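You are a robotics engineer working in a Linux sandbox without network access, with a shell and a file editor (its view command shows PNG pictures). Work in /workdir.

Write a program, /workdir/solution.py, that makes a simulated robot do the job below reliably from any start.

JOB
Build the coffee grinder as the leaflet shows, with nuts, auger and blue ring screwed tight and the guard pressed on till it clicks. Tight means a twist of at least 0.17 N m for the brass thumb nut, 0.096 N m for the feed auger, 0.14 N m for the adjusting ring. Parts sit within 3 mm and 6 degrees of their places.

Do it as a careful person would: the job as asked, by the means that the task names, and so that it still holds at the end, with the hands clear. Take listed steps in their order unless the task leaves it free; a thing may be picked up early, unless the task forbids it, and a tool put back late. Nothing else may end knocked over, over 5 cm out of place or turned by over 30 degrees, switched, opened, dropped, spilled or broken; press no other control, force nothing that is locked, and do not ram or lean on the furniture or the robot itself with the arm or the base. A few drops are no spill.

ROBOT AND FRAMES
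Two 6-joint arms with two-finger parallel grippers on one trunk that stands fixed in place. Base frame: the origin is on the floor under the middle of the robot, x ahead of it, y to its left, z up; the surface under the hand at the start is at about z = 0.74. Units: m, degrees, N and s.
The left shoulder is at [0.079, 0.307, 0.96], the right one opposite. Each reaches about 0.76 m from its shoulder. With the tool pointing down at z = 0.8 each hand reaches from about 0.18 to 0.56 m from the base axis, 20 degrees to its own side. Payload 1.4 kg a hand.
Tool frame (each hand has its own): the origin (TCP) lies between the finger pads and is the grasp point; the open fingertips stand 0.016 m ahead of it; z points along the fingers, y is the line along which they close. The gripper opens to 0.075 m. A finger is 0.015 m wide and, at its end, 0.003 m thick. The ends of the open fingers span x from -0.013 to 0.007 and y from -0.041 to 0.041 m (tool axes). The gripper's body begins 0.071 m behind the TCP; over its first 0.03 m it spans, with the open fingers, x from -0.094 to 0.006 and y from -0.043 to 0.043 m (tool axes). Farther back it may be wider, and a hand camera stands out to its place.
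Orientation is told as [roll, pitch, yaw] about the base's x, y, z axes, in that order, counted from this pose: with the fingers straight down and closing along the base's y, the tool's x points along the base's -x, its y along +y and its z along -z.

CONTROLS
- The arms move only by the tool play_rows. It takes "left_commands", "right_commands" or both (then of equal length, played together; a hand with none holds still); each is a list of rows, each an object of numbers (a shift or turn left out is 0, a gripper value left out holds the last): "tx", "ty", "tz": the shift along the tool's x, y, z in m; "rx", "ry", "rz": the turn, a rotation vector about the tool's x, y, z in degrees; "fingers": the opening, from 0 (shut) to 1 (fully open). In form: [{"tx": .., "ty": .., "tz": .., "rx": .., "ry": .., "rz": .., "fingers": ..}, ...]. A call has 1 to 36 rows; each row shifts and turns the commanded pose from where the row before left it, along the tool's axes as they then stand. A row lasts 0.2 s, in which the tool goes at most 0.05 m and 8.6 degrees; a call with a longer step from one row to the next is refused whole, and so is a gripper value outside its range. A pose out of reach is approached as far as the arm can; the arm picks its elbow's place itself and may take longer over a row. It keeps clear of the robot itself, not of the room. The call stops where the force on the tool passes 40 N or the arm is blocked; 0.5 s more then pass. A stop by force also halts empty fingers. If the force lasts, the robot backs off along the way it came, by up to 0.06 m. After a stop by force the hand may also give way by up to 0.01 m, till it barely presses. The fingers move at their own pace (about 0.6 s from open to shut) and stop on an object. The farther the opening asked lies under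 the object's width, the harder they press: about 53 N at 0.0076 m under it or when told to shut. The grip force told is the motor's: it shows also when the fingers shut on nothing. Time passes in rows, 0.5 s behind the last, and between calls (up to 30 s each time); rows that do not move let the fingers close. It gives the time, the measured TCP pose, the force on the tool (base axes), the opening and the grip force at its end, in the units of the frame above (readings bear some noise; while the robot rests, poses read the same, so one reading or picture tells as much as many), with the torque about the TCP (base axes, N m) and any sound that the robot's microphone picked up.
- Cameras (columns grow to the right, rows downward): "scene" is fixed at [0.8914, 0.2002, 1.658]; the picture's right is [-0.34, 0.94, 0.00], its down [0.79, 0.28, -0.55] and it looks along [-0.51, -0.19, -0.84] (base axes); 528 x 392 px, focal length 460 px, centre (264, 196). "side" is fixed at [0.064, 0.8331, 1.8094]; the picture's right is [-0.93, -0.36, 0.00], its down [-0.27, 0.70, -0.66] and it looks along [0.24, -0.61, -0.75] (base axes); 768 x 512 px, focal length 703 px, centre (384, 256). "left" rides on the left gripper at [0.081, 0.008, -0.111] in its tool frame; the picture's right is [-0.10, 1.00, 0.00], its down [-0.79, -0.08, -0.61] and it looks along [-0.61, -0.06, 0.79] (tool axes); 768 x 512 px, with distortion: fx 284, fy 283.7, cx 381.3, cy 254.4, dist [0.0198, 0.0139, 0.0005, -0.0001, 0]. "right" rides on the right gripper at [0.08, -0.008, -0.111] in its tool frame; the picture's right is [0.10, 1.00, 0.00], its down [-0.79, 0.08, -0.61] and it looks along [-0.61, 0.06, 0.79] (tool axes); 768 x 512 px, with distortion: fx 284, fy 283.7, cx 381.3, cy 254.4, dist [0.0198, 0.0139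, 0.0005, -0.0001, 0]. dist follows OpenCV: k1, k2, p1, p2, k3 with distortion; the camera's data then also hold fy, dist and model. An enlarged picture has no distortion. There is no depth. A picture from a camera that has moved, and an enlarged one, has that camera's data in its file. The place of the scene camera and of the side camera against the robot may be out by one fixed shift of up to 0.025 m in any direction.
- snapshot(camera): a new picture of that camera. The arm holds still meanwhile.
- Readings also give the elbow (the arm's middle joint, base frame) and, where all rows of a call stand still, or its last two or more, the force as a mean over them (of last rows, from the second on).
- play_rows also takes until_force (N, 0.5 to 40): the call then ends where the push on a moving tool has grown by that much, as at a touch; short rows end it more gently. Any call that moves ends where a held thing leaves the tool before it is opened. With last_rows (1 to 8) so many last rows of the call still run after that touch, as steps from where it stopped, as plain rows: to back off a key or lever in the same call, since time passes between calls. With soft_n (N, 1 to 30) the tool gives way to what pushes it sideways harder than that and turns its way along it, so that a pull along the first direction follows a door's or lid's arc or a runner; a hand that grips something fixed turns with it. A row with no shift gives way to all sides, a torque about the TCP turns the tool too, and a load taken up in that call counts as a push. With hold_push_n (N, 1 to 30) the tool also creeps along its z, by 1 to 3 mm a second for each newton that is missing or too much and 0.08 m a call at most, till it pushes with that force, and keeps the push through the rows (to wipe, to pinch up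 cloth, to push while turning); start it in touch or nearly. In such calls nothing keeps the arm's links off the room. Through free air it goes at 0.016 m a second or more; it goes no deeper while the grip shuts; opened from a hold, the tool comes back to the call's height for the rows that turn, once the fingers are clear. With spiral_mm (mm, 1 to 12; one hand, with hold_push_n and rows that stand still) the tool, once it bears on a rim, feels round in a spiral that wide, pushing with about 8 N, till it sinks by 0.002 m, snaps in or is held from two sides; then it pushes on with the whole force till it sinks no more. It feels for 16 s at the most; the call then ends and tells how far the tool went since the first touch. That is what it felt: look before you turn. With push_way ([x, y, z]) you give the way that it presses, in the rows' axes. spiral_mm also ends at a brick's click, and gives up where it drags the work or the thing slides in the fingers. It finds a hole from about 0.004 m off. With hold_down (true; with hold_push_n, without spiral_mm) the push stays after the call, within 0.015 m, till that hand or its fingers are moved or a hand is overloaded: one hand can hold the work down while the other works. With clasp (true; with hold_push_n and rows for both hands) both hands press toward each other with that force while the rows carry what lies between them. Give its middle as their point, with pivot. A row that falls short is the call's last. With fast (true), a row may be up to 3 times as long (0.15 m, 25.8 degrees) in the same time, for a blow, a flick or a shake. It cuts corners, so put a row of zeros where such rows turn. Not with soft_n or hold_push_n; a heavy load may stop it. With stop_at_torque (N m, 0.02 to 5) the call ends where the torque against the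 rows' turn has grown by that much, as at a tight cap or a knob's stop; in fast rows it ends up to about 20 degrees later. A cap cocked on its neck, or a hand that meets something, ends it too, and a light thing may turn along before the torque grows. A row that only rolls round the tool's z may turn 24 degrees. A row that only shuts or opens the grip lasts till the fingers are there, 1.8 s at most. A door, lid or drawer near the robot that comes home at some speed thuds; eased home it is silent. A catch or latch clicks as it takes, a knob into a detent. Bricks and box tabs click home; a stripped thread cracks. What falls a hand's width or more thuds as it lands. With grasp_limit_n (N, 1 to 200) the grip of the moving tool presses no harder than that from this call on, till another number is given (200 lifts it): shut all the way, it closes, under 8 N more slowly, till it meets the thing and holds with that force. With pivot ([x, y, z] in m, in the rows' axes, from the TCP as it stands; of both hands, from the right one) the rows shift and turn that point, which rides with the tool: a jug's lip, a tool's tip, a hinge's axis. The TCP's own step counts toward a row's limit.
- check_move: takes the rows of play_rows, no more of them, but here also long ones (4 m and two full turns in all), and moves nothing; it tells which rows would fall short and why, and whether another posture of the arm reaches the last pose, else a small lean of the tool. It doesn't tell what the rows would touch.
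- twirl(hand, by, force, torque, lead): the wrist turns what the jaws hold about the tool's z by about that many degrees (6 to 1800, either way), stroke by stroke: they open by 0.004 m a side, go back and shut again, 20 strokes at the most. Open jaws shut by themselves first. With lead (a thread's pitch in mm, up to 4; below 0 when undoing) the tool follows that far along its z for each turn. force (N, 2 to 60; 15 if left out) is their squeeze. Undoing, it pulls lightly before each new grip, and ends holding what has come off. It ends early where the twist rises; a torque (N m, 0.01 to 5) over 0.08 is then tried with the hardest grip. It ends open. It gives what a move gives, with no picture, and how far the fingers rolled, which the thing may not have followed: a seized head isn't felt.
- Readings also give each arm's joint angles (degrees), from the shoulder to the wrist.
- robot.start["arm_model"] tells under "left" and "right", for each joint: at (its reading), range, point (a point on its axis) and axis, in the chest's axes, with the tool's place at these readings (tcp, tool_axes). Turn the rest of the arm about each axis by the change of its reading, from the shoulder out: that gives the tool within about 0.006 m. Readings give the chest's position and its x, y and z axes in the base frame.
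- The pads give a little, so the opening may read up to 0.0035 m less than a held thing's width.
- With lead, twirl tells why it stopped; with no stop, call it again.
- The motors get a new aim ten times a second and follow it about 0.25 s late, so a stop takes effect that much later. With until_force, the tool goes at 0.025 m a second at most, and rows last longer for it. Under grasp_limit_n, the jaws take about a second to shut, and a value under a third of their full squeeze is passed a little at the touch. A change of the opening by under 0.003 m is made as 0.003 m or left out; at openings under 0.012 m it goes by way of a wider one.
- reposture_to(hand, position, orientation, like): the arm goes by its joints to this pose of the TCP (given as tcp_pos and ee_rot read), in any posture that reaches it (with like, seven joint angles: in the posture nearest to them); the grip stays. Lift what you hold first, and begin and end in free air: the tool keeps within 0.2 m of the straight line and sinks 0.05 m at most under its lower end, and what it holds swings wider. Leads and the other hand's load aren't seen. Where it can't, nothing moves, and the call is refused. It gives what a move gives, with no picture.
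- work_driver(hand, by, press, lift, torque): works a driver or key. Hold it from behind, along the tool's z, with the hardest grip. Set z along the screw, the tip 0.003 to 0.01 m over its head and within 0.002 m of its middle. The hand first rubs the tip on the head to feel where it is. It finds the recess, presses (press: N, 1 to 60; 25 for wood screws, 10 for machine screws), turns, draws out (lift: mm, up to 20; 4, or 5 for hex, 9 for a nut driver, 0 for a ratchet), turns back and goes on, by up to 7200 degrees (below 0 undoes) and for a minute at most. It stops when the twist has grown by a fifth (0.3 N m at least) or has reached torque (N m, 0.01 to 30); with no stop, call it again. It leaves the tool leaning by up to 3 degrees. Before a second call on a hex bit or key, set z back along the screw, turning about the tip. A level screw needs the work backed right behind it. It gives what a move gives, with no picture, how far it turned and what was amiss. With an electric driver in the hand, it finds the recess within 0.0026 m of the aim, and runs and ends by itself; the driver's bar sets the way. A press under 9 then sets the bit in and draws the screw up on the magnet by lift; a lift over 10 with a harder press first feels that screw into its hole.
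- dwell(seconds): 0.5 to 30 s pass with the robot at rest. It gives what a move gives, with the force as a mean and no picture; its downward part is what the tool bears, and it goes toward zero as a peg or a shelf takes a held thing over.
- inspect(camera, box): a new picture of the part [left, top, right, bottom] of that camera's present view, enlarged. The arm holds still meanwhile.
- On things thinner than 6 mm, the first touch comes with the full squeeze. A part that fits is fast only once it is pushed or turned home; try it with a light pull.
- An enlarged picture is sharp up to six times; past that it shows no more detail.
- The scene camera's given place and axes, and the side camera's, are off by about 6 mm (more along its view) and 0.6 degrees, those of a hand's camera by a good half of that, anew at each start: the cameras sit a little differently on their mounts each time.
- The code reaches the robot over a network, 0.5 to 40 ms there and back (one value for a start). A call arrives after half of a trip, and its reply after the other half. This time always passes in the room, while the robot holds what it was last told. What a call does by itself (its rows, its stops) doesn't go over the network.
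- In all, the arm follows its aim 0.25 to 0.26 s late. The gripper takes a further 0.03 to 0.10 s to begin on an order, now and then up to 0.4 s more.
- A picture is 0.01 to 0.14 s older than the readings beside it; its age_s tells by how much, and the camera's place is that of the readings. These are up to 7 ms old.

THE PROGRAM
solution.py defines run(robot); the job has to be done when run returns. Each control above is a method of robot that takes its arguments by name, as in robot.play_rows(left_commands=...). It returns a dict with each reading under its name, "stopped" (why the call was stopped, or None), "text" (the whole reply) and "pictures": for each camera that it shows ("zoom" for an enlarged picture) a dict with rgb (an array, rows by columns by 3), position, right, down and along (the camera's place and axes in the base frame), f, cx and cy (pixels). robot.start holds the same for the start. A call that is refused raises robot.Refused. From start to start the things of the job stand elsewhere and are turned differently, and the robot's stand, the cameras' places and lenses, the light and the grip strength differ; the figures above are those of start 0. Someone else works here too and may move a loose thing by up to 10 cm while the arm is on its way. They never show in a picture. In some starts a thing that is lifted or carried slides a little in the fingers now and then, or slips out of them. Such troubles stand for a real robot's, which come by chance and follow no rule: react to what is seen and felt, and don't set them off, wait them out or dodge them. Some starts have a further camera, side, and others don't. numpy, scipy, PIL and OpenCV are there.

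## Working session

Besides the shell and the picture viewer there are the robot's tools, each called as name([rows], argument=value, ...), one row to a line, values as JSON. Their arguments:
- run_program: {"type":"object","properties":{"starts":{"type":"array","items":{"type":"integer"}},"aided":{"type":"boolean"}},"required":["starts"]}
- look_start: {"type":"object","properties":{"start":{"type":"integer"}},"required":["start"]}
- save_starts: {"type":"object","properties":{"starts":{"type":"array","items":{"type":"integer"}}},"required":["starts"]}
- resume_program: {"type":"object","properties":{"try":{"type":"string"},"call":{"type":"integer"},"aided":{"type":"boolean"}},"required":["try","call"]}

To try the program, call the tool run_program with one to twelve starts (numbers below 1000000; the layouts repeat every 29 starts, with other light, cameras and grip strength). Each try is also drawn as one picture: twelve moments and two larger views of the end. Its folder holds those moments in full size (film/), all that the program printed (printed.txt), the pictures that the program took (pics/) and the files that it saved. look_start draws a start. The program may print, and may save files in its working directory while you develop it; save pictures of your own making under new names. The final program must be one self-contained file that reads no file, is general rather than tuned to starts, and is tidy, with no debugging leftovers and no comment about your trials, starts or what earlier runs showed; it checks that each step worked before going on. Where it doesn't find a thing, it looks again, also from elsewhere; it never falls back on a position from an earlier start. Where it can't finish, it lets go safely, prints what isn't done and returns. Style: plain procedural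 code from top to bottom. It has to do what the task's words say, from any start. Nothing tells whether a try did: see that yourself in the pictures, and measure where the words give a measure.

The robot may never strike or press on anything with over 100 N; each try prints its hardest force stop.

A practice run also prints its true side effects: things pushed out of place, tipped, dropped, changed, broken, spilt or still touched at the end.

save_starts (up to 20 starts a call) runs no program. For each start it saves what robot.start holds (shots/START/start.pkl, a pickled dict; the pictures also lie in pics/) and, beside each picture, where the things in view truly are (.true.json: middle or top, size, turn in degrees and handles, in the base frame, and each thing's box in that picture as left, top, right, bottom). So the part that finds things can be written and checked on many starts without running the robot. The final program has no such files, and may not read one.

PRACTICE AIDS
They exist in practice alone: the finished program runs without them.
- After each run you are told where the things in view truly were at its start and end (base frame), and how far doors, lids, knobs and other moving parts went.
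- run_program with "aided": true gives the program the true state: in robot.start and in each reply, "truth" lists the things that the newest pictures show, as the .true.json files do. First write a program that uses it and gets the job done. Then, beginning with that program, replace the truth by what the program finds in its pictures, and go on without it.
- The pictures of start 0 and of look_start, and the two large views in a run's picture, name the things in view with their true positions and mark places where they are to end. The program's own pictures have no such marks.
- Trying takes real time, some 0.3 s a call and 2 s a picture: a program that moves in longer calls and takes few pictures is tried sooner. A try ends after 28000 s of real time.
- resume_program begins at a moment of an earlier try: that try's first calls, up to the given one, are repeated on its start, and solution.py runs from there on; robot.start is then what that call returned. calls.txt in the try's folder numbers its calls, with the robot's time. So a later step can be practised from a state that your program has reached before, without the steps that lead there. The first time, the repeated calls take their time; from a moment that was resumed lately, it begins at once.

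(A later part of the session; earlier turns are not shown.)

run_program(starts=[121,127,131,133,134,136,139,142,143,144,95,100], aided=true)

```text
start 121: the program ran to its end; ended at 2420 s after 1554 calls; force stops 0; side effects: none; picture: runs/029_start121/film.png
truly, at the start (base frame, m): grinder base middle [0.483, 0.006, 0.779], turned -101.0 degrees; drive gear middle [0.595, 0.375, 0.757], turned -155.0 degrees; grinding chamber middle [0.574, 0.237, 0.772], turned -93.0 degrees; felt washer middle [0.48, 0.182, 0.757], turned -93.0 degrees; paddle wheel middle [0.474, 0.263, 0.759], turned -93.0 degrees; cone burr middle [0.351, 0.215, 0.757], turned -122.0 degrees; short spring middle [0.366, -0.399, 0.755], turned 164.0 degrees; short spring middle [0.615, -0.197, 0.755], turned -12.0 degrees; short spring middle [0.347, -0.168, 0.755], turned 141.0 degrees; burr carrier middle [0.55, -0.192, 0.759], turned -6.0 degrees; ring burr middle [0.45, 0.376, 0.76], turned 25.0 degrees; hopper gasket middle [0.456, -0.278, 0.753], turned -87.0 degrees; brass thumb nut middle [0.371, -0.25, 0.755], turned -78.0 degrees; brass thumb nut middle [0.437, -0.377, 0.755], turned -55.0 degrees; feed auger middle [0.393, 0.412, 0.759], turned 178.0 degrees; adjusting ring middle [0.452, -0.183, 0.756], turned -87.0 degrees
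truly, at the end (base frame, m): grinder base middle [0.401, 0.008, 0.779], turned -97.0 degrees; drive gear middle [0.401, 0.008, 0.767], turned 158.0 degrees; grinding chamber middle [0.396, 0.009, 0.792], turned -97.0 degrees; felt washer middle [0.4, 0.008, 0.778], turned -118.0 degrees; paddle wheel middle [0.401, 0.008, 0.785], turned -127.0 degrees; cone burr middle [0.401, 0.008, 0.798], turned -61.0 degrees; short spring middle [0.378, -0.023, 0.801], turned -126.0 degrees; short spring middle [0.385, 0.043, 0.801], turned 23.0 degrees; short spring middle [0.438, 0.004, 0.801], turned 148.0 degrees; burr carrier middle [0.473, -0.31, 0.759], turned -69.0 degrees; ring burr middle [0.464, -0.314, 0.763], turned -114.0 degrees; hopper gasket middle [0.463, -0.314, 0.783], turned -129.0 degrees; brass thumb nut middle [0.393, -0.059, 0.779], turned -95.0 degrees; brass thumb nut middle [0.409, 0.076, 0.779], turned -20.0 degrees; feed auger middle [0.401, 0.008, 0.818], turned 123.0 degrees; adjusting ring middle [0.464, -0.314, 0.775], turned -152.0 degrees
1000 FAILED the hopper gasket isn't on its place @ confirm<put_on<fit_part
Trying again: the hopper gasket isn't on its place
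1048 SEARCH hopper gasket finger guard [ 551 -330  760] t0 r0.54; hopper gasket [416 -72 754] t0 r-0.02;
1094 SEARCH hopper gasket hopper gasket [ 458 -346  752] t0 r-0.03; finger guard [ 551 -330  760] t0 r0.74;
1140 SEARCH hopper gasket finger guard [ 552 -330  759] t0 r0.72; hopper gasket [ 458 -318  753] t0 r0.01;
1186 SEARCH hopper gasket hopper gasket [723  27 746] t0 r0.03; finger guard [ 551 -330  760] t0 r0.72;
1232 SEARCH hopper gasket finger guard [ 551 -330  760] t0 r0.71; hopper gasket [794  89 745] t0 r-0.07;
1278 SEARCH hopper gasket hopper gasket [746 100 744] t0 r-0.06; finger guard [ 551 -330  760] t0 r0.71;
1278 FAILED the hopper gasket isn't found @ locate<fetch<fit_part
Trying again: the hopper gasket isn't found
1324 SEARCH hopper gasket finger guard [ 551 -331  760] t0 r0.73; hopper gasket [ 472 -320  753] t0 r0.04;
1370 SEARCH hopper gasket hopper gasket [760  49 745] t0 r-0.07; finger guard [ 551 -330  760] t0 r0.69;
1416 SEARCH hopper gasket finger guard [ 551 -330  761] t0 r0.69; hopper gasket [736  84 745] t0 r-0.05;
1462 SEARCH hopper gasket hopper gasket [ 464 -318  753] t0 r-0.22; finger guard [ 552 -330  759] t0 r0.72;
1508 SEARCH hopper gasket finger guard [ 551 -330  761] t0 r0.72; hopper gasket [783  94 743] t0 r-0.13;
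1554 SEARCH hopper gasket hopper gasket [737  93 744] t0 r-0.25; finger guard [ 551 -331  760] t0 r0.57;
1554 FAILED the hopper gasket isn't found @ locate<fetch<fit_part
Trying again: the hopper gasket isn't found
1554 GAVE UP [3, 3]
1554 cpu 320 rss 293

start 127: the program ran to its end; ended at 1738 s after 1148 calls; force stops 0; side effects: none; picture: runs/029_start127/film.png
truly, at the start (base frame, m): grinder base middle [0.565, 0.043, 0.779], turned 24.0 degrees; drive gear middle [0.368, 0.282, 0.757], turned -163.0 degrees; grinding chamber middle [0.59, 0.293, 0.772], turned -92.0 degrees; felt washer middle [0.498, 0.236, 0.757], turned -92.0 degrees; paddle wheel middle [0.49, 0.316, 0.759], turned -92.0 degrees; cone burr middle [0.393, 0.19, 0.754], turned -7.0 degrees; short spring middle [0.582, -0.076, 0.747], turned 140.0 degrees; short spring middle [0.377, -0.089, 0.755], turned 131.0 degrees; short spring middle [0.421, -0.19, 0.755], turned 0.0 degrees; burr carrier middle [0.586, -0.144, 0.759], turned -89.0 degrees; ring burr middle [0.48, 0.421, 0.76], turned 88.0 degrees; hopper gasket middle [0.468, -0.237, 0.753], turned -89.0 degrees; brass thumb nut middle [0.366, -0.248, 0.755], turned 62.0 degrees; brass thumb nut middle [0.427, -0.331, 0.755], turned -92.0 degrees; feed auger middle [0.394, 0.468, 0.759], turned 1.0 degrees; adjusting ring middle [0.467, -0.142, 0.756], turned -89.0 degrees
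truly, at the end (base frame, m): grinder base middle [0.397, 0.051, 0.779], turned 18.0 degrees; drive gear middle [0.397, 0.051, 0.767], turned 161.0 degrees; grinding chamber middle [0.398, 0.046, 0.792], turned 18.0 degrees; paddle wheel middle [0.397, 0.051, 0.785], turned -131.0 degrees; cone burr middle [0.397, 0.051, 0.798], turned 28.0 degrees; short spring middle [0.386, 0.087, 0.801], turned 170.0 degrees; short spring middle [0.371, 0.022, 0.801], turned 142.0 degrees; short spring middle [0.435, 0.043, 0.801], turned 5.0 degrees; burr carrier middle [0.406, 0.048, 0.806], turned -103.0 degrees; ring burr middle [0.397, 0.05, 0.81], turned 46.0 degrees; hopper gasket middle [0.397, 0.05, 0.83], turned -51.0 degrees; brass thumb nut middle [0.462, 0.072, 0.779], turned 105.0 degrees; brass thumb nut middle [0.332, 0.03, 0.779], turned -70.0 degrees; feed auger middle [0.397, 0.051, 0.818], turned -60.0 degrees; adjusting ring middle [0.397, 0.05, 0.822], turned -65.0 degrees; finger guard middle [0.397, 0.05, 0.842], turned 52.0 degrees
199 FAILED the right arm stopped: stopped in row 3 (right hand): the held thing left the tool; the commanded po @ send<follow<rise<take<fetch<fit_part
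Trying again: the right arm stopped: stopped in row 3 (right hand): the held thing left the tool; the commanded pose is now the measured one
The grinder is built.
1148 cpu 234 rss 268

start 131: the program ran to its end; ended at 1736 s after 1109 calls; force stops 0; side effects: none; picture: runs/029_start131/film.png
truly, at the start (base frame, m): grinder base middle [0.556, 0.096, 0.779], turned -96.0 degrees; drive gear middle [0.458, 0.255, 0.757], turned 63.0 degrees; grinding chamber middle [0.649, 0.31, 0.772], turned 59.0 degrees; felt washer middle [0.531, 0.28, 0.757], turned -90.0 degrees; paddle wheel middle [0.521, 0.36, 0.759], turned -90.0 degrees; cone burr middle [0.384, 0.506, 0.753], turned -28.0 degrees; short spring middle [0.399, -0.067, 0.755], turned -16.0 degrees; short spring middle [0.517, -0.043, 0.755], turned 33.0 degrees; short spring middle [0.407, -0.096, 0.755], turned -172.0 degrees; burr carrier middle [0.62, -0.087, 0.759], turned -167.0 degrees; ring burr middle [0.514, 0.469, 0.76], turned -35.0 degrees; hopper gasket middle [0.516, -0.19, 0.753], turned -90.0 degrees; brass thumb nut middle [0.641, -0.17, 0.755], turned 140.0 degrees; brass thumb nut middle [0.418, -0.233, 0.756], turned 104.0 degrees; feed auger middle [0.468, 0.327, 0.759], turned -10.0 degrees; adjusting ring middle [0.512, -0.112, 0.756], turned -152.0 degrees
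truly, at the end (base frame, m): grinder base middle [0.435, 0.098, 0.779], turned -89.0 degrees; drive gear middle [0.435, 0.098, 0.767], turned 53.0 degrees; grinding chamber middle [0.43, 0.098, 0.792], turned -89.0 degrees; felt washer middle [0.435, 0.098, 0.778], turned -112.0 degrees; paddle wheel middle [0.435, 0.098, 0.785], turned -124.0 degrees; cone burr middle [0.435, 0.098, 0.798], turned -50.0 degrees; short spring middle [0.471, 0.098, 0.801], turned 1.0 degrees; short spring middle [0.415, 0.064, 0.801], turned 59.0 degrees; short spring middle [0.414, 0.13, 0.801], turned -149.0 degrees; burr carrier middle [0.443, 0.098, 0.806], turned -89.0 degrees; ring burr middle [0.434, 0.098, 0.81], turned -73.0 degrees; hopper gasket middle [0.434, 0.097, 0.83], turned -56.0 degrees; brass thumb nut middle [0.436, 0.03, 0.779], turned 151.0 degrees; brass thumb nut middle [0.434, 0.166, 0.779], turned 140.0 degrees; feed auger middle [0.435, 0.098, 0.818], turned -43.0 degrees; adjusting ring middle [0.433, 0.097, 0.822], turned -124.0 degrees
The grinder is built.
1109 cpu 230 rss 262

start 133: the program ran to its end; ended at 1696 s after 1104 calls; force stops 0; side effects: none; picture: runs/029_start133/film.png
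truly, at the start (base frame, m): grinder base middle [0.545, -0.048, 0.779], turned -91.0 degrees; drive gear middle [0.388, 0.08, 0.757], turned 23.0 degrees; grinding chamber middle [0.631, 0.155, 0.772], turned -84.0 degrees; felt washer middle [0.519, 0.117, 0.757], turned -89.0 degrees; paddle wheel middle [0.508, 0.197, 0.759], turned -89.0 degrees; cone burr middle [0.387, 0.304, 0.757], turned -131.0 degrees; short spring middle [0.694, -0.178, 0.747], turned 153.0 degrees; short spring middle [0.558, -0.182, 0.747], turned -117.0 degrees; short spring middle [0.464, -0.285, 0.755], turned 106.0 degrees; burr carrier middle [0.623, -0.275, 0.759], turned 165.0 degrees; ring burr middle [0.493, 0.3, 0.76], turned 98.0 degrees; hopper gasket middle [0.516, -0.34, 0.753], turned -90.0 degrees; brass thumb nut middle [0.387, -0.229, 0.749], turned 131.0 degrees; brass thumb nut middle [0.466, -0.441, 0.755], turned -154.0 degrees; feed auger middle [0.461, 0.096, 0.759], turned 142.0 degrees; adjusting ring middle [0.516, -0.245, 0.756], turned -90.0 degrees
truly, at the end (base frame, m): grinder base middle [0.451, -0.058, 0.779], turned -85.0 degrees; drive gear middle [0.451, -0.058, 0.767], turned 17.0 degrees; grinding chamber middle [0.446, -0.058, 0.792], turned -85.0 degrees; felt washer middle [0.451, -0.058, 0.778], turned -118.0 degrees; paddle wheel middle [0.45, -0.058, 0.785], turned -121.0 degrees; cone burr middle [0.45, -0.058, 0.798], turned 155.0 degrees; short spring middle [0.434, -0.092, 0.801], turned -166.0 degrees; short spring middle [0.487, -0.054, 0.801], turned -40.0 degrees; short spring middle [0.428, -0.027, 0.801], turned 139.0 degrees; burr carrier middle [0.445, -0.066, 0.806], turned 155.0 degrees; ring burr middle [0.449,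 -0.057, 0.81], turned 33.0 degrees; hopper gasket middle [0.449, -0.058, 0.83], turned -51.0 degrees; brass thumb nut middle [0.445, 0.01, 0.779], turned 164.0 degrees; brass thumb nut middle [0.457, -0.126, 0.779], turned -138.0 degrees; feed auger middle [0.451, -0.058, 0.818], turned 121.0 degrees; adjusting ring middle [0.449, -0.057, 0.822], turned -68.0 degrees
322 FAILED the left arm stopped: stopped in row 3 (left hand): the held thing left the tool; the commanded pose @ send<follow<rise<take<fetch<fit_part
Trying again: the left arm stopped: stopped in row 3 (left hand): the held thing left the tool; the commanded pose is now the measured one
891 FAILED the left arm stopped: stopped in row 3 (left hand): the held thing left the tool; the commanded pose @ send<follow<rise<take<fetch<fit_part
Trying again: the left arm stopped: stopped in row 3 (left hand): the held thing left the tool; the commanded pose is now the measured one
The grinder is built.
1104 cpu 219 rss 268

start 134: the program ran to its end; ended at 1823 s after 1162 calls; force stops 0; side effects: none; picture: runs/029_start134/film.png
truly, at the start (base frame, m): grinder base middle [0.603, -0.03, 0.779], turned -170.0 degrees; drive gear middle [0.446, 0.123, 0.757], turned -88.0 degrees; grinding chamber middle [0.621, 0.19, 0.772], turned -90.0 degrees; felt washer middle [0.531, 0.13, 0.757], turned -90.0 degrees; paddle wheel middle [0.521, 0.21, 0.759], turned -90.0 degrees; cone burr middle [0.412, 0.196, 0.757], turned -139.0 degrees; short spring middle [0.422, -0.362, 0.755], turned 59.0 degrees; short spring middle [0.386, -0.315, 0.747], turned 110.0 degrees; short spring middle [0.444, -0.275, 0.755], turned 51.0 degrees; burr carrier middle [0.64, -0.192, 0.759],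 turned -71.0 degrees; ring burr middle [0.526, 0.305, 0.76], turned -90.0 degrees; hopper gasket middle [0.516, -0.34, 0.753], turned -90.0 degrees; brass thumb nut middle [0.545, -0.434, 0.755], turned -74.0 degrees; brass thumb nut middle [0.387, -0.433, 0.751], turned 174.0 degrees; feed auger middle [0.411, 0.336, 0.759], turned 151.0 degrees; adjusting ring middle [0.512, -0.226, 0.756], turned 82.0 degrees
truly, at the end (base frame, m): grinder base middle [0.45, -0.052, 0.779], turned -162.0 degrees; drive gear middle [0.45, -0.052, 0.767], turned -106.0 degrees; grinding chamber middle [0.449, -0.048, 0.792], turned -162.0 degrees; felt washer middle [0.45, -0.052, 0.778], turned -113.0 degrees; paddle wheel middle [0.45, -0.052, 0.785], turned -121.0 degrees; cone burr middle [0.45, -0.052, 0.798], turned 180.0 degrees; short spring middle [0.413, -0.045, 0.801], turned 99.0 degrees; short spring middle [0.475, -0.024, 0.801], turned 146.0 degrees; short spring middle [0.463, -0.088, 0.801], turned 73.0 degrees; burr carrier middle [0.456, -0.046, 0.806], turned -42.0 degrees; ring burr middle [0.449, -0.053, 0.81], turned -131.0 degrees; hopper gasket middle [0.45, -0.053, 0.83], turned -53.0 degrees; brass thumb nut middle [0.385, -0.073, 0.779], turned -61.0 degrees; brass thumb nut middle [0.514, -0.031, 0.779], turned 138.0 degrees; feed auger middle [0.45, -0.052, 0.818], turned 103.0 degrees; adjusting ring middle [0.45, -0.053, 0.822], turned 104.0 degrees
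789 FAILED the short spring isn't under the hand @ take<fetch<fit_part
Trying again: the short spring isn't under the hand
838 SEARCH short spring finger guard [ 621 -419  758] t0 r0.71; burr carrier [ 634 -183  759] t0 r0.60;
The grinder is built.
1162 cpu 227 rss 280

start 136: the program ran to its end; ended at 1716 s after 1106 calls; force stops 0; side effects: none; picture: runs/029_start136/film.png
truly, at the start (base frame, m): grinder base middle [0.515, 0.063, 0.779], turned -18.0 degrees; drive gear middle [0.312, 0.228, 0.757], turned 125.0 degrees; grinding chamber middle [0.522, 0.29, 0.772], turned -90.0 degrees; felt washer middle [0.431, 0.23, 0.757], turned -90.0 degrees; paddle wheel middle [0.421, 0.31, 0.759], turned -90.0 degrees; cone burr middle [0.284, 0.383, 0.753], turned -138.0 degrees; short spring middle [0.554, -0.349, 0.755], turned 22.0 degrees; short spring middle [0.578, -0.283, 0.755], turned -8.0 degrees; short spring middle [0.298, -0.151, 0.755], turned -72.0 degrees; burr carrier middle [0.536, -0.15, 0.759], turned -90.0 degrees; ring burr middle [0.388, 0.379, 0.76], turned -177.0 degrees; hopper gasket middle [0.416, -0.24, 0.753], turned -90.0 degrees; brass thumb nut middle [0.523, -0.081, 0.749], turned 2.0 degrees; brass thumb nut middle [0.323, -0.353, 0.755], turned 44.0 degrees; feed auger middle [0.285, 0.459, 0.751], turned 31.0 degrees; adjusting ring middle [0.43, -0.121, 0.756], turned 101.0 degrees
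truly, at the end (base frame, m): grinder base middle [0.412, 0.051, 0.779], turned -15.0 degrees; drive gear middle [0.412, 0.051, 0.767], turned 132.0 degrees; grinding chamber middle [0.41, 0.046, 0.792], turned -16.0 degrees; felt washer middle [0.412, 0.051, 0.778], turned -120.0 degrees; paddle wheel middle [0.412, 0.05, 0.785], turned -124.0 degrees; cone burr middle [0.412, 0.051, 0.798], turned 124.0 degrees; short spring middle [0.437, 0.023, 0.801], turned 63.0 degrees; short spring middle [0.375, 0.041, 0.801], turned 33.0 degrees; short spring middle [0.422, 0.087, 0.801], turned -43.0 degrees; burr carrier middle [0.414, 0.059, 0.806], turned -16.0 degrees; ring burr middle [0.412, 0.05, 0.81], turned 134.0 degrees; hopper gasket middle [0.41, 0.05, 0.83], turned -58.0 degrees; brass thumb nut middle [0.478, 0.033, 0.779], turned -62.0 degrees; brass thumb nut middle [0.347, 0.069, 0.779], turned 105.0 degrees; feed auger middle [0.412, 0.051, 0.818], turned 35.0 degrees; adjusting ring middle [0.411, 0.05, 0.822], turned 119.0 degrees
973 FAILED the hopper gasket isn't seen in the fingers @ enter<put_on<fit_part
Trying again: the hopper gasket isn't seen in the fingers
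1028 SEARCH hopper gasket finger guard [ 506 -278  760] t0 r0.68; hopper gasket [ 438 -165  752] t0 r0.76;
The grinder is built.
1106 cpu 218 rss 292

start 139: the program ran to its end; ended at 1729 s after 1097 calls; force stops 0; side effects: none; picture: runs/029_start139/film.png
truly, at the start (base frame, m): grinder base middle [0.434, 0.003, 0.779], turned -9.0 degrees; drive gear middle [0.346, 0.166, 0.757], turned 112.0 degrees; grinding chamber middle [0.542, 0.232, 0.772], turned -111.0 degrees; felt washer middle [0.431, 0.18, 0.757], turned -90.0 degrees; paddle wheel middle [0.421, 0.26, 0.759], turned -90.0 degrees; cone burr middle [0.424, 0.391, 0.757], turned -175.0 degrees; short spring middle [0.285, -0.308, 0.747], turned 57.0 degrees; short spring middle [0.383, -0.205, 0.755], turned 48.0 degrees; short spring middle [0.426, -0.42, 0.755], turned 61.0 degrees; burr carrier middle [0.512, -0.202, 0.759], turned -83.0 degrees; ring burr middle [0.487, 0.364, 0.76], turned 98.0 degrees; hopper gasket middle [0.443, -0.284, 0.753], turned -175.0 degrees; brass thumb nut middle [0.362, -0.17, 0.755], turned -119.0 degrees; brass thumb nut middle [0.337, -0.271, 0.755], turned -123.0 degrees; feed auger middle [0.286, 0.24, 0.751], turned 163.0 degrees; adjusting ring middle [0.434, -0.213, 0.756], turned -85.0 degrees
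truly, at the end (base frame, m): grinder base middle [0.434, 0.003, 0.779], turned -9.0 degrees; drive gear middle [0.434, 0.003, 0.767], turned 116.0 degrees; grinding chamber middle [0.434, -0.002, 0.792], turned -9.0 degrees; felt washer middle [0.434, 0.003, 0.778], turned -110.0 degrees; paddle wheel middle [0.434, 0.003, 0.785], turned -121.0 degrees; cone burr middle [0.434, 0.002, 0.798], turned 135.0 degrees; short spring middle [0.409, -0.009, 0.801], turned 132.0 degrees; short spring middle [0.44, 0.04, 0.801], turned 78.0 degrees; short spring middle [0.399, -0.01, 0.814], turned 59.0 degrees; burr carrier middle [0.513, -0.202, 0.759], turned -83.0 degrees; ring burr middle [0.487, 0.364, 0.76], turned 97.0 degrees; hopper gasket middle [0.443, -0.284, 0.753], turned -175.0 degrees; brass thumb nut middle [0.501, -0.008, 0.779], turned -161.0 degrees; brass thumb nut middle [0.367, 0.014, 0.779], turned -113.0 degrees; feed auger middle [0.434, 0.003, 0.818], turned -173.0 degrees; adjusting ring middle [0.434, -0.213, 0.756], turned -85.0 degrees
765 FAILED the short spring isn't on its place @ confirm<put_on<fit_part
Trying again: the short spring isn't on its place
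811 SEARCH short spring finger guard [ 511 -376  760] t0 r0.70; burr carrier [ 493 -203  759] t0 r0.58;
903 FAILED the short spring doesn't go onto its place @ enter<put_on<fit_part
Trying again: the short spring doesn't go onto its place
965 FAILED the fingers missed the short spring @ take<stage<fetch<fit_part
Trying again: the fingers missed the short spring
983 FAILED the fingers missed the short spring @ take<stage<fetch<fit_part
Trying again: the fingers missed the short spring
1032 SEARCH short spring short spring [ 477 -240  754] t1 r0.42; finger guard [ 511 -376  760] t0 r0.62;
1078 SEARCH short spring finger guard [ 512 -378  759] t0 r0.64; burr carrier [ 493 -203  759] t0 r0.62;
1094 FAILED the fingers missed the short spring @ take<stage<fetch<fit_part
Trying again: the fingers missed the short spring
1097 GAVE UP [3, 5]
1097 cpu 264 rss 284

start 142: the program ran to its end; ended at 1711 s after 1075 calls; force stops 0; side effects: none; picture: runs/029_start142/film.png
truly, at the start (base frame, m): grinder base middle [0.443, -0.005, 0.779], turned -165.0 degrees; drive gear middle [0.331, 0.163, 0.757], turned 61.0 degrees; grinding chamber middle [0.535, 0.259, 0.772], turned -5.0 degrees; felt washer middle [0.423, 0.194, 0.757], turned -93.0 degrees; paddle wheel middle [0.417, 0.274, 0.759], turned -93.0 degrees; cone burr middle [0.291, 0.411, 0.755], turned -12.0 degrees; short spring middle [0.333, -0.221, 0.755], turned 48.0 degrees; short spring middle [0.355, -0.315, 0.755], turned -104.0 degrees; short spring middle [0.372, -0.388, 0.755], turned -62.0 degrees; burr carrier middle [0.536, -0.2, 0.759], turned -90.0 degrees; ring burr middle [0.483, 0.376, 0.76], turned 83.0 degrees; hopper gasket middle [0.416, -0.29, 0.753],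 turned -90.0 degrees; brass thumb nut middle [0.331, -0.175, 0.755], turned -90.0 degrees; brass thumb nut middle [0.528, -0.39, 0.755], turned -149.0 degrees; feed auger middle [0.384, 0.4, 0.759], turned -139.0 degrees; adjusting ring middle [0.402, -0.173, 0.756], turned -117.0 degrees
truly, at the end (base frame, m): grinder base middle [0.443, -0.005, 0.779], turned -165.0 degrees; drive gear middle [0.443, -0.005, 0.767], turned 66.0 degrees; grinding chamber middle [0.442, 0.0, 0.792], turned -165.0 degrees; felt washer middle [0.443, -0.005, 0.778], turned -84.0 degrees; paddle wheel middle [0.443, -0.005, 0.785], turned -124.0 degrees; cone burr middle [0.443, -0.005, 0.798], turned -110.0 degrees; short spring middle [0.452, -0.041, 0.801], turned 57.0 degrees; short spring middle [0.47, 0.023, 0.801], turned -45.0 degrees; short spring middle [0.406, 0.006, 0.801], turned -16.0 degrees; burr carrier middle [0.45, 0.003, 0.806], turned -45.0 degrees; ring burr middle [0.442, -0.004, 0.81], turned 37.0 degrees; hopper gasket middle [0.443, -0.004, 0.83], turned -56.0 degrees; brass thumb nut middle [0.377, -0.023, 0.779], turned -122.0 degrees; brass thumb nut middle [0.509, 0.013, 0.779], turned -128.0 degrees; feed auger middle [0.443, -0.005, 0.818], turned 170.0 degrees; adjusting ring middle [0.443, -0.004, 0.822], turned -105.0 degrees
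571 SEARCH cone burr finger guard [ 445 -381  762] t0 r0.53; burr carrier [ 511 -209  759] t0 r0.55;
The grinder is built.
1075 cpu 241 rss 276

start 143: the program ran to its end; ended at 1573 s after 1005 calls; force stops 0; side effects: none; picture: runs/029_start143/film.png
truly, at the start (base frame, m): grinder base middle [0.516, 0.045, 0.779], turned -51.0 degrees; drive gear middle [0.353, 0.251, 0.756], turned 98.0 degrees; grinding chamber middle [0.584, 0.286, 0.772], turned -91.0 degrees; felt washer middle [0.493, 0.228, 0.757], turned -91.0 degrees; paddle wheel middle [0.484, 0.308, 0.759], turned -91.0 degrees; cone burr middle [0.446, 0.204, 0.757], turned -20.0 degrees; short spring middle [0.406, -0.199, 0.755], turned 104.0 degrees; short spring middle [0.418, -0.253, 0.755], turned -2.0 degrees; short spring middle [0.44, -0.334, 0.755], turned 110.0 degrees; burr carrier middle [0.586, -0.15, 0.759], turned -90.0 degrees; ring burr middle [0.491, 0.374, 0.76], turned -100.0 degrees; hopper gasket middle [0.475, -0.244, 0.753], turned 76.0 degrees; brass thumb nut middle [0.632, -0.301, 0.755], turned -35.0 degrees; brass thumb nut middle [0.401, -0.331, 0.755], turned -133.0 degrees; feed auger middle [0.496, 0.47, 0.751], turned 77.0 degrees; adjusting ring middle [0.472, -0.171, 0.756], turned -2.0 degrees
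truly, at the end (base frame, m): grinder base middle [0.406, 0.047, 0.779], turned -46.0 degrees; drive gear middle [0.406, 0.047, 0.767], turned 95.0 degrees; grinding chamber middle [0.404, 0.044, 0.792], turned -46.0 degrees; felt washer middle [0.406, 0.047, 0.778], turned -113.0 degrees; paddle wheel middle [0.406, 0.047, 0.785], turned -129.0 degrees; cone burr middle [0.406, 0.047, 0.798], turned -55.0 degrees; short spring middle [0.434, 0.073, 0.801], turned 134.0 degrees; short spring middle [0.37, 0.058, 0.801], turned 34.0 degrees; short spring middle [0.416, 0.01, 0.801], turned 149.0 degrees; burr carrier middle [0.413, 0.054, 0.806], turned -46.0 degrees; ring burr middle [0.407, 0.047, 0.81], turned -148.0 degrees; hopper gasket middle [0.406, 0.047, 0.83], turned 116.0 degrees; brass thumb nut middle [0.359, 0.096, 0.779], turned 3.0 degrees; brass thumb nut middle [0.454, -0.002, 0.779], turned -121.0 degrees; feed auger middle [0.406, 0.047, 0.818], turned -26.0 degrees; adjusting ring middle [0.407, 0.047, 0.822], turned 27.0 degrees
The grinder is built.
1005 cpu 204 rss 257

start 144: the program ran to its end; ended at 2812 s after 1745 calls; force stops 0; side effects: none; picture: runs/029_start144/film.png
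truly, at the start (base frame, m): grinder base middle [0.494, 0.11, 0.779], turned -99.0 degrees; drive gear middle [0.351, 0.269, 0.757], turned -30.0 degrees; grinding chamber middle [0.521, 0.34, 0.772], turned -90.0 degrees; felt washer middle [0.431, 0.28, 0.757], turned -90.0 degrees; paddle wheel middle [0.421, 0.36, 0.759], turned -90.0 degrees; cone burr middle [0.341, 0.39, 0.764], turned -90.0 degrees; short spring middle [0.475, -0.322, 0.747], turned -139.0 degrees; short spring middle [0.355, -0.135, 0.755], turned 15.0 degrees; short spring middle [0.371, -0.308, 0.755], turned 73.0 degrees; burr carrier middle [0.521, -0.062, 0.759], turned -168.0 degrees; ring burr middle [0.493, 0.474, 0.76], turned 13.0 degrees; hopper gasket middle [0.416, -0.19, 0.753], turned -90.0 degrees; brass thumb nut middle [0.298, -0.033, 0.751], turned 61.0 degrees; brass thumb nut middle [0.563, -0.303, 0.755], turned -81.0 degrees; feed auger middle [0.304, 0.533, 0.749], turned -171.0 degrees; adjusting ring middle [0.416, -0.049, 0.756], turned 26.0 degrees
truly, at the end (base frame, m): grinder base middle [0.401, 0.095, 0.779], turned -90.0 degrees; drive gear middle [0.401, 0.095, 0.767], turned -48.0 degrees; grinding chamber middle [0.396, 0.095, 0.792], turned -90.0 degrees; felt washer middle [0.401, 0.095, 0.778], turned -115.0 degrees; paddle wheel middle [0.401, 0.095, 0.785], turned -128.0 degrees; cone burr middle [0.401, 0.096, 0.798], turned -150.0 degrees; short spring middle [0.381, 0.062, 0.801], turned 15.0 degrees; short spring middle [0.438, 0.095, 0.801], turned 45.0 degrees; short spring middle [0.382, 0.127, 0.801], turned 120.0 degrees; burr carrier middle [0.41, 0.095, 0.806], turned -90.0 degrees; ring burr middle [0.401, 0.095, 0.81], turned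 -33.0 degrees; hopper gasket middle [0.401, 0.095, 0.83], turned -53.0 degrees; brass thumb nut middle [0.402, 0.163, 0.779], turned 12.0 degrees; brass thumb nut middle [0.401, 0.027, 0.779], turned -40.0 degrees; feed auger middle [0.401, 0.095, 0.818], turned -8.0 degrees; adjusting ring middle [0.4, 0.095, 0.822], turned 39.0 degrees
410 FAILED the base isn't where it was @ two_views<sight_seated<screw<fit_part
Trying again: the base isn't where it was
456 SEARCH grinder base finger guard [ 514 -216  760] t0 r0.65; burr carrier [517 -49 758] t0 r0.61;
649 SEARCH feed auger feed auger [522 -85 758] t7 r0.35; finger guard [ 514 -215  760] t0 r0.67;
695 SEARCH feed auger finger guard [ 514 -216  761] t0 r0.64; burr carrier [516 -49 759] t0 r0.60;
742 SEARCH feed auger feed auger [665  11 749] t1 r0.29; finger guard [ 514 -215  761] t0 r0.67;
755 FAILED the fingers missed the feed auger @ take<stage<fetch<fit_part
Trying again: the fingers missed the feed auger
805 SEARCH feed auger finger guard [ 514 -216  761] t0 r0.67; burr carrier [518 -49 757] t0 r0.61;
820 FAILED the fingers missed the feed auger @ take<stage<fetch<fit_part
Trying again: the fingers missed the feed auger
869 SEARCH feed auger feed auger [702 176 748] t9 r0.31; finger guard [ 514 -215  760] t0 r0.63;
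915 SEARCH feed auger finger guard [ 514 -216  760] t0 r0.65; burr carrier [516 -49 758] t0 r0.62;
962 SEARCH feed auger feed auger [482 -39 755] t4 r0.32; finger guard [ 514 -215  760] t0 r0.64;
1008 SEARCH feed auger finger guard [ 514 -215  760] t0 r0.63; burr carrier [516 -49 758] t0 r0.60;
1054 SEARCH feed auger feed auger [753 284 749] t82 r0.35; finger guard [ 514 -215  760] t0 r0.62;
1100 SEARCH feed auger finger guard [ 514 -216  760] t0 r0.57; burr carrier [517 -49 758] t0 r0.56;
1146 SEARCH feed auger feed auger [351 578 746] t10 r0.41; finger guard [ 514 -215  761] t0 r0.65;
The grinder is built.
1745 cpu 439 rss 276

start 95: the program ran to its end; ended at 1788 s after 1179 calls; force stops 0; side effects: none; picture: runs/029_start95/film.png
truly, at the start (base frame, m): grinder base middle [0.452, 0.056, 0.779], turned -1.0 degrees; drive gear middle [0.364, 0.177, 0.756], turned -175.0 degrees; grinding chamber middle [0.532, 0.285, 0.772], turned -89.0 degrees; felt washer middle [0.442, 0.224, 0.757], turned -89.0 degrees; paddle wheel middle [0.431, 0.304, 0.759], turned -89.0 degrees; cone burr middle [0.36, 0.449, 0.757], turned 177.0 degrees; short spring middle [0.5, -0.336, 0.755], turned 178.0 degrees; short spring middle [0.343, -0.272, 0.755], turned 88.0 degrees; short spring middle [0.291, -0.235, 0.755], turned -77.0 degrees; burr carrier middle [0.541, -0.158, 0.759], turned -101.0 degrees; ring burr middle [0.404, 0.368, 0.76], turned 5.0 degrees; hopper gasket middle [0.406, -0.223, 0.753], turned -101.0 degrees; brass thumb nut middle [0.398, -0.341, 0.755], turned -140.0 degrees; brass thumb nut middle [0.287, -0.096, 0.747], turned -31.0 degrees; feed auger middle [0.291, 0.24, 0.749], turned -100.0 degrees; adjusting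 ring middle [0.439, -0.124, 0.756], turned -23.0 degrees
truly, at the end (base frame, m): grinder base middle [0.452, 0.056, 0.779], turned -1.0 degrees; drive gear middle [0.451, 0.056, 0.767], turned -151.0 degrees; grinding chamber middle [0.452, 0.052, 0.792], turned -1.0 degrees; felt washer middle [0.451, 0.056, 0.778], turned -108.0 degrees; paddle wheel middle [0.452, 0.056, 0.785], turned -118.0 degrees; cone burr middle [0.451, 0.056, 0.798], turned 116.0 degrees; short spring middle [0.485, 0.037, 0.801], turned -130.0 degrees; short spring middle [0.419, 0.038, 0.801], turned 119.0 degrees; short spring middle [0.453, 0.094, 0.801], turned -47.0 degrees; burr carrier middle [0.46, 0.051, 0.806], turned -121.0 degrees; ring burr middle [0.452, 0.056, 0.81], turned -37.0 degrees; hopper gasket middle [0.452, 0.057, 0.83], turned -73.0 degrees; brass thumb nut middle [0.384, 0.057, 0.779], turned -109.0 degrees; brass thumb nut middle [0.52, 0.054, 0.779], turned -31.0 degrees; feed auger middle [0.452, 0.056, 0.818], turned 67.0 degrees; adjusting ring middle [0.452, 0.056, 0.822], turned -3.0 degrees
613 SEARCH feed auger finger guard [ 498 -273  760] t0 r0.73; burr carrier [ 532 -158  758] t0 r0.63;
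The grinder is built.
1179 cpu 244 rss 271

start 100: the program ran to its end; ended at 1163 s after 703 calls; force stops 0; side effects: none; picture: runs/029_start100/film.png
truly, at the start (base frame, m): grinder base middle [0.464, 0.116, 0.779], turned 178.0 degrees; drive gear middle [0.351, 0.294, 0.757], turned 159.0 degrees; grinding chamber middle [0.545, 0.432, 0.772], turned -173.0 degrees; felt washer middle [0.432, 0.34, 0.757], turned -89.0 degrees; paddle wheel middle [0.42, 0.419, 0.759], turned -89.0 degrees; cone burr middle [0.299, 0.471, 0.757], turned 168.0 degrees; short spring middle [0.353, -0.218, 0.755], turned 166.0 degrees; short spring middle [0.347, 0.024, 0.745], turned 179.0 degrees; short spring middle [0.366, -0.184, 0.755], turned 149.0 degrees; burr carrier middle [0.536, -0.05, 0.759], turned -90.0 degrees; ring burr middle [0.422, 0.514, 0.76], turned -89.0 degrees; hopper gasket middle [0.416, -0.14, 0.753], turned -90.0 degrees; brass thumb nut middle [0.285, -0.116, 0.752], turned 63.0 degrees; brass thumb nut middle [0.306, 0.019, 0.75], turned 163.0 degrees; feed auger middle [0.547, 0.521, 0.759], turned 175.0 degrees; adjusting ring middle [0.424, -0.023, 0.756], turned 75.0 degrees
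truly, at the end (base frame, m): grinder base middle [0.464, 0.116, 0.779], turned 178.0 degrees; drive gear middle [0.464, 0.116, 0.767], turned 177.0 degrees; grinding chamber middle [0.464, 0.121, 0.792], turned 177.0 degrees; felt washer middle [0.432, 0.34, 0.757], turned -89.0 degrees; paddle wheel middle [0.42, 0.419, 0.759], turned -89.0 degrees; cone burr middle [0.299, 0.471, 0.757], turned 168.0 degrees; short spring middle [0.353, -0.218, 0.755], turned 166.0 degrees; short spring middle [0.34, 0.026, 0.745], turned -17.0 degrees; short spring middle [0.366, -0.184, 0.755], turned 149.0 degrees; burr carrier middle [0.536, -0.05, 0.759], turned -90.0 degrees; ring burr middle [0.422, 0.514, 0.76], turned -89.0 degrees; hopper gasket middle [0.416, -0.14, 0.753], turned -90.0 degrees; brass thumb nut middle [0.523, 0.115, 0.785], turned 129.0 degrees; brass thumb nut middle [0.396, 0.119, 0.779], turned -172.0 degrees; feed auger middle [0.547, 0.521, 0.759], turned 175.0 degrees; adjusting ring middle [0.424, -0.023, 0.756], turned 75.0 degrees
392 FAILED the left arm stopped: stopped in row 4 (left hand): the held thing left the tool; the commanded pose @ send<follow<travel<descend_to<put_on<fit_part
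Trying again: the left arm stopped: stopped in row 4 (left hand): the held thing left the tool; the commanded pose is now the measured one
444 SEARCH brass thumb nut finger guard [ 501 -199  760] t0 r0.61; burr carrier [516 -55 759] t0 r0.58;
506 FAILED the brass thumb nut isn't on its place @ confirm<put_on<fit_part
Trying again: the brass thumb nut isn't on its place
553 SEARCH brass thumb nut brass thumb nut [514 -55 758] t40 r0.22; finger guard [ 501 -198  759] t0 r0.65;
599 SEARCH brass thumb nut finger guard [ 501 -199  759] t0 r0.65; burr carrier [516 -55 760] t0 r0.57;
641 SEARCH brass thumb nut brass thumb nut [ 406 -141  759] t56 r0.18; finger guard [ 501 -199  760] t0 r0.68;
687 SEARCH brass thumb nut finger guard [ 501 -199  760] t0 r0.69; burr carrier [517 -55 759] t0 r0.59;
700 FAILED the fingers missed the brass thumb nut @ take<stage<fetch<fit_part
Trying again: the fingers missed the brass thumb nut
703 GAVE UP [3, 3]
703 cpu 199 rss 258
```

```bash
cd /workdir; ls runs | tail -15; wc -l src/*
```

```text
028_start95
028_start97
028_start99
029_start100
029_start121
029_start127
029_start131
029_start133
029_start134
029_start136
029_start139
029_start142
029_start143
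029_start144
029_start95
    52 src/00_head.py
    92 src/10_geom.py
   111 src/20_arm.py
   132 src/25_move.py
    53 src/30_cam.py
   168 src/32_solid.py
   106 src/34_fit.py
   103 src/36_parts.py
    97 src/40_calib.py
   358 src/42_find.py
   289 src/50_plan.py
   205 src/60_look.py
   318 src/70_work.py
   181 src/80_job.py
  2265 total
```

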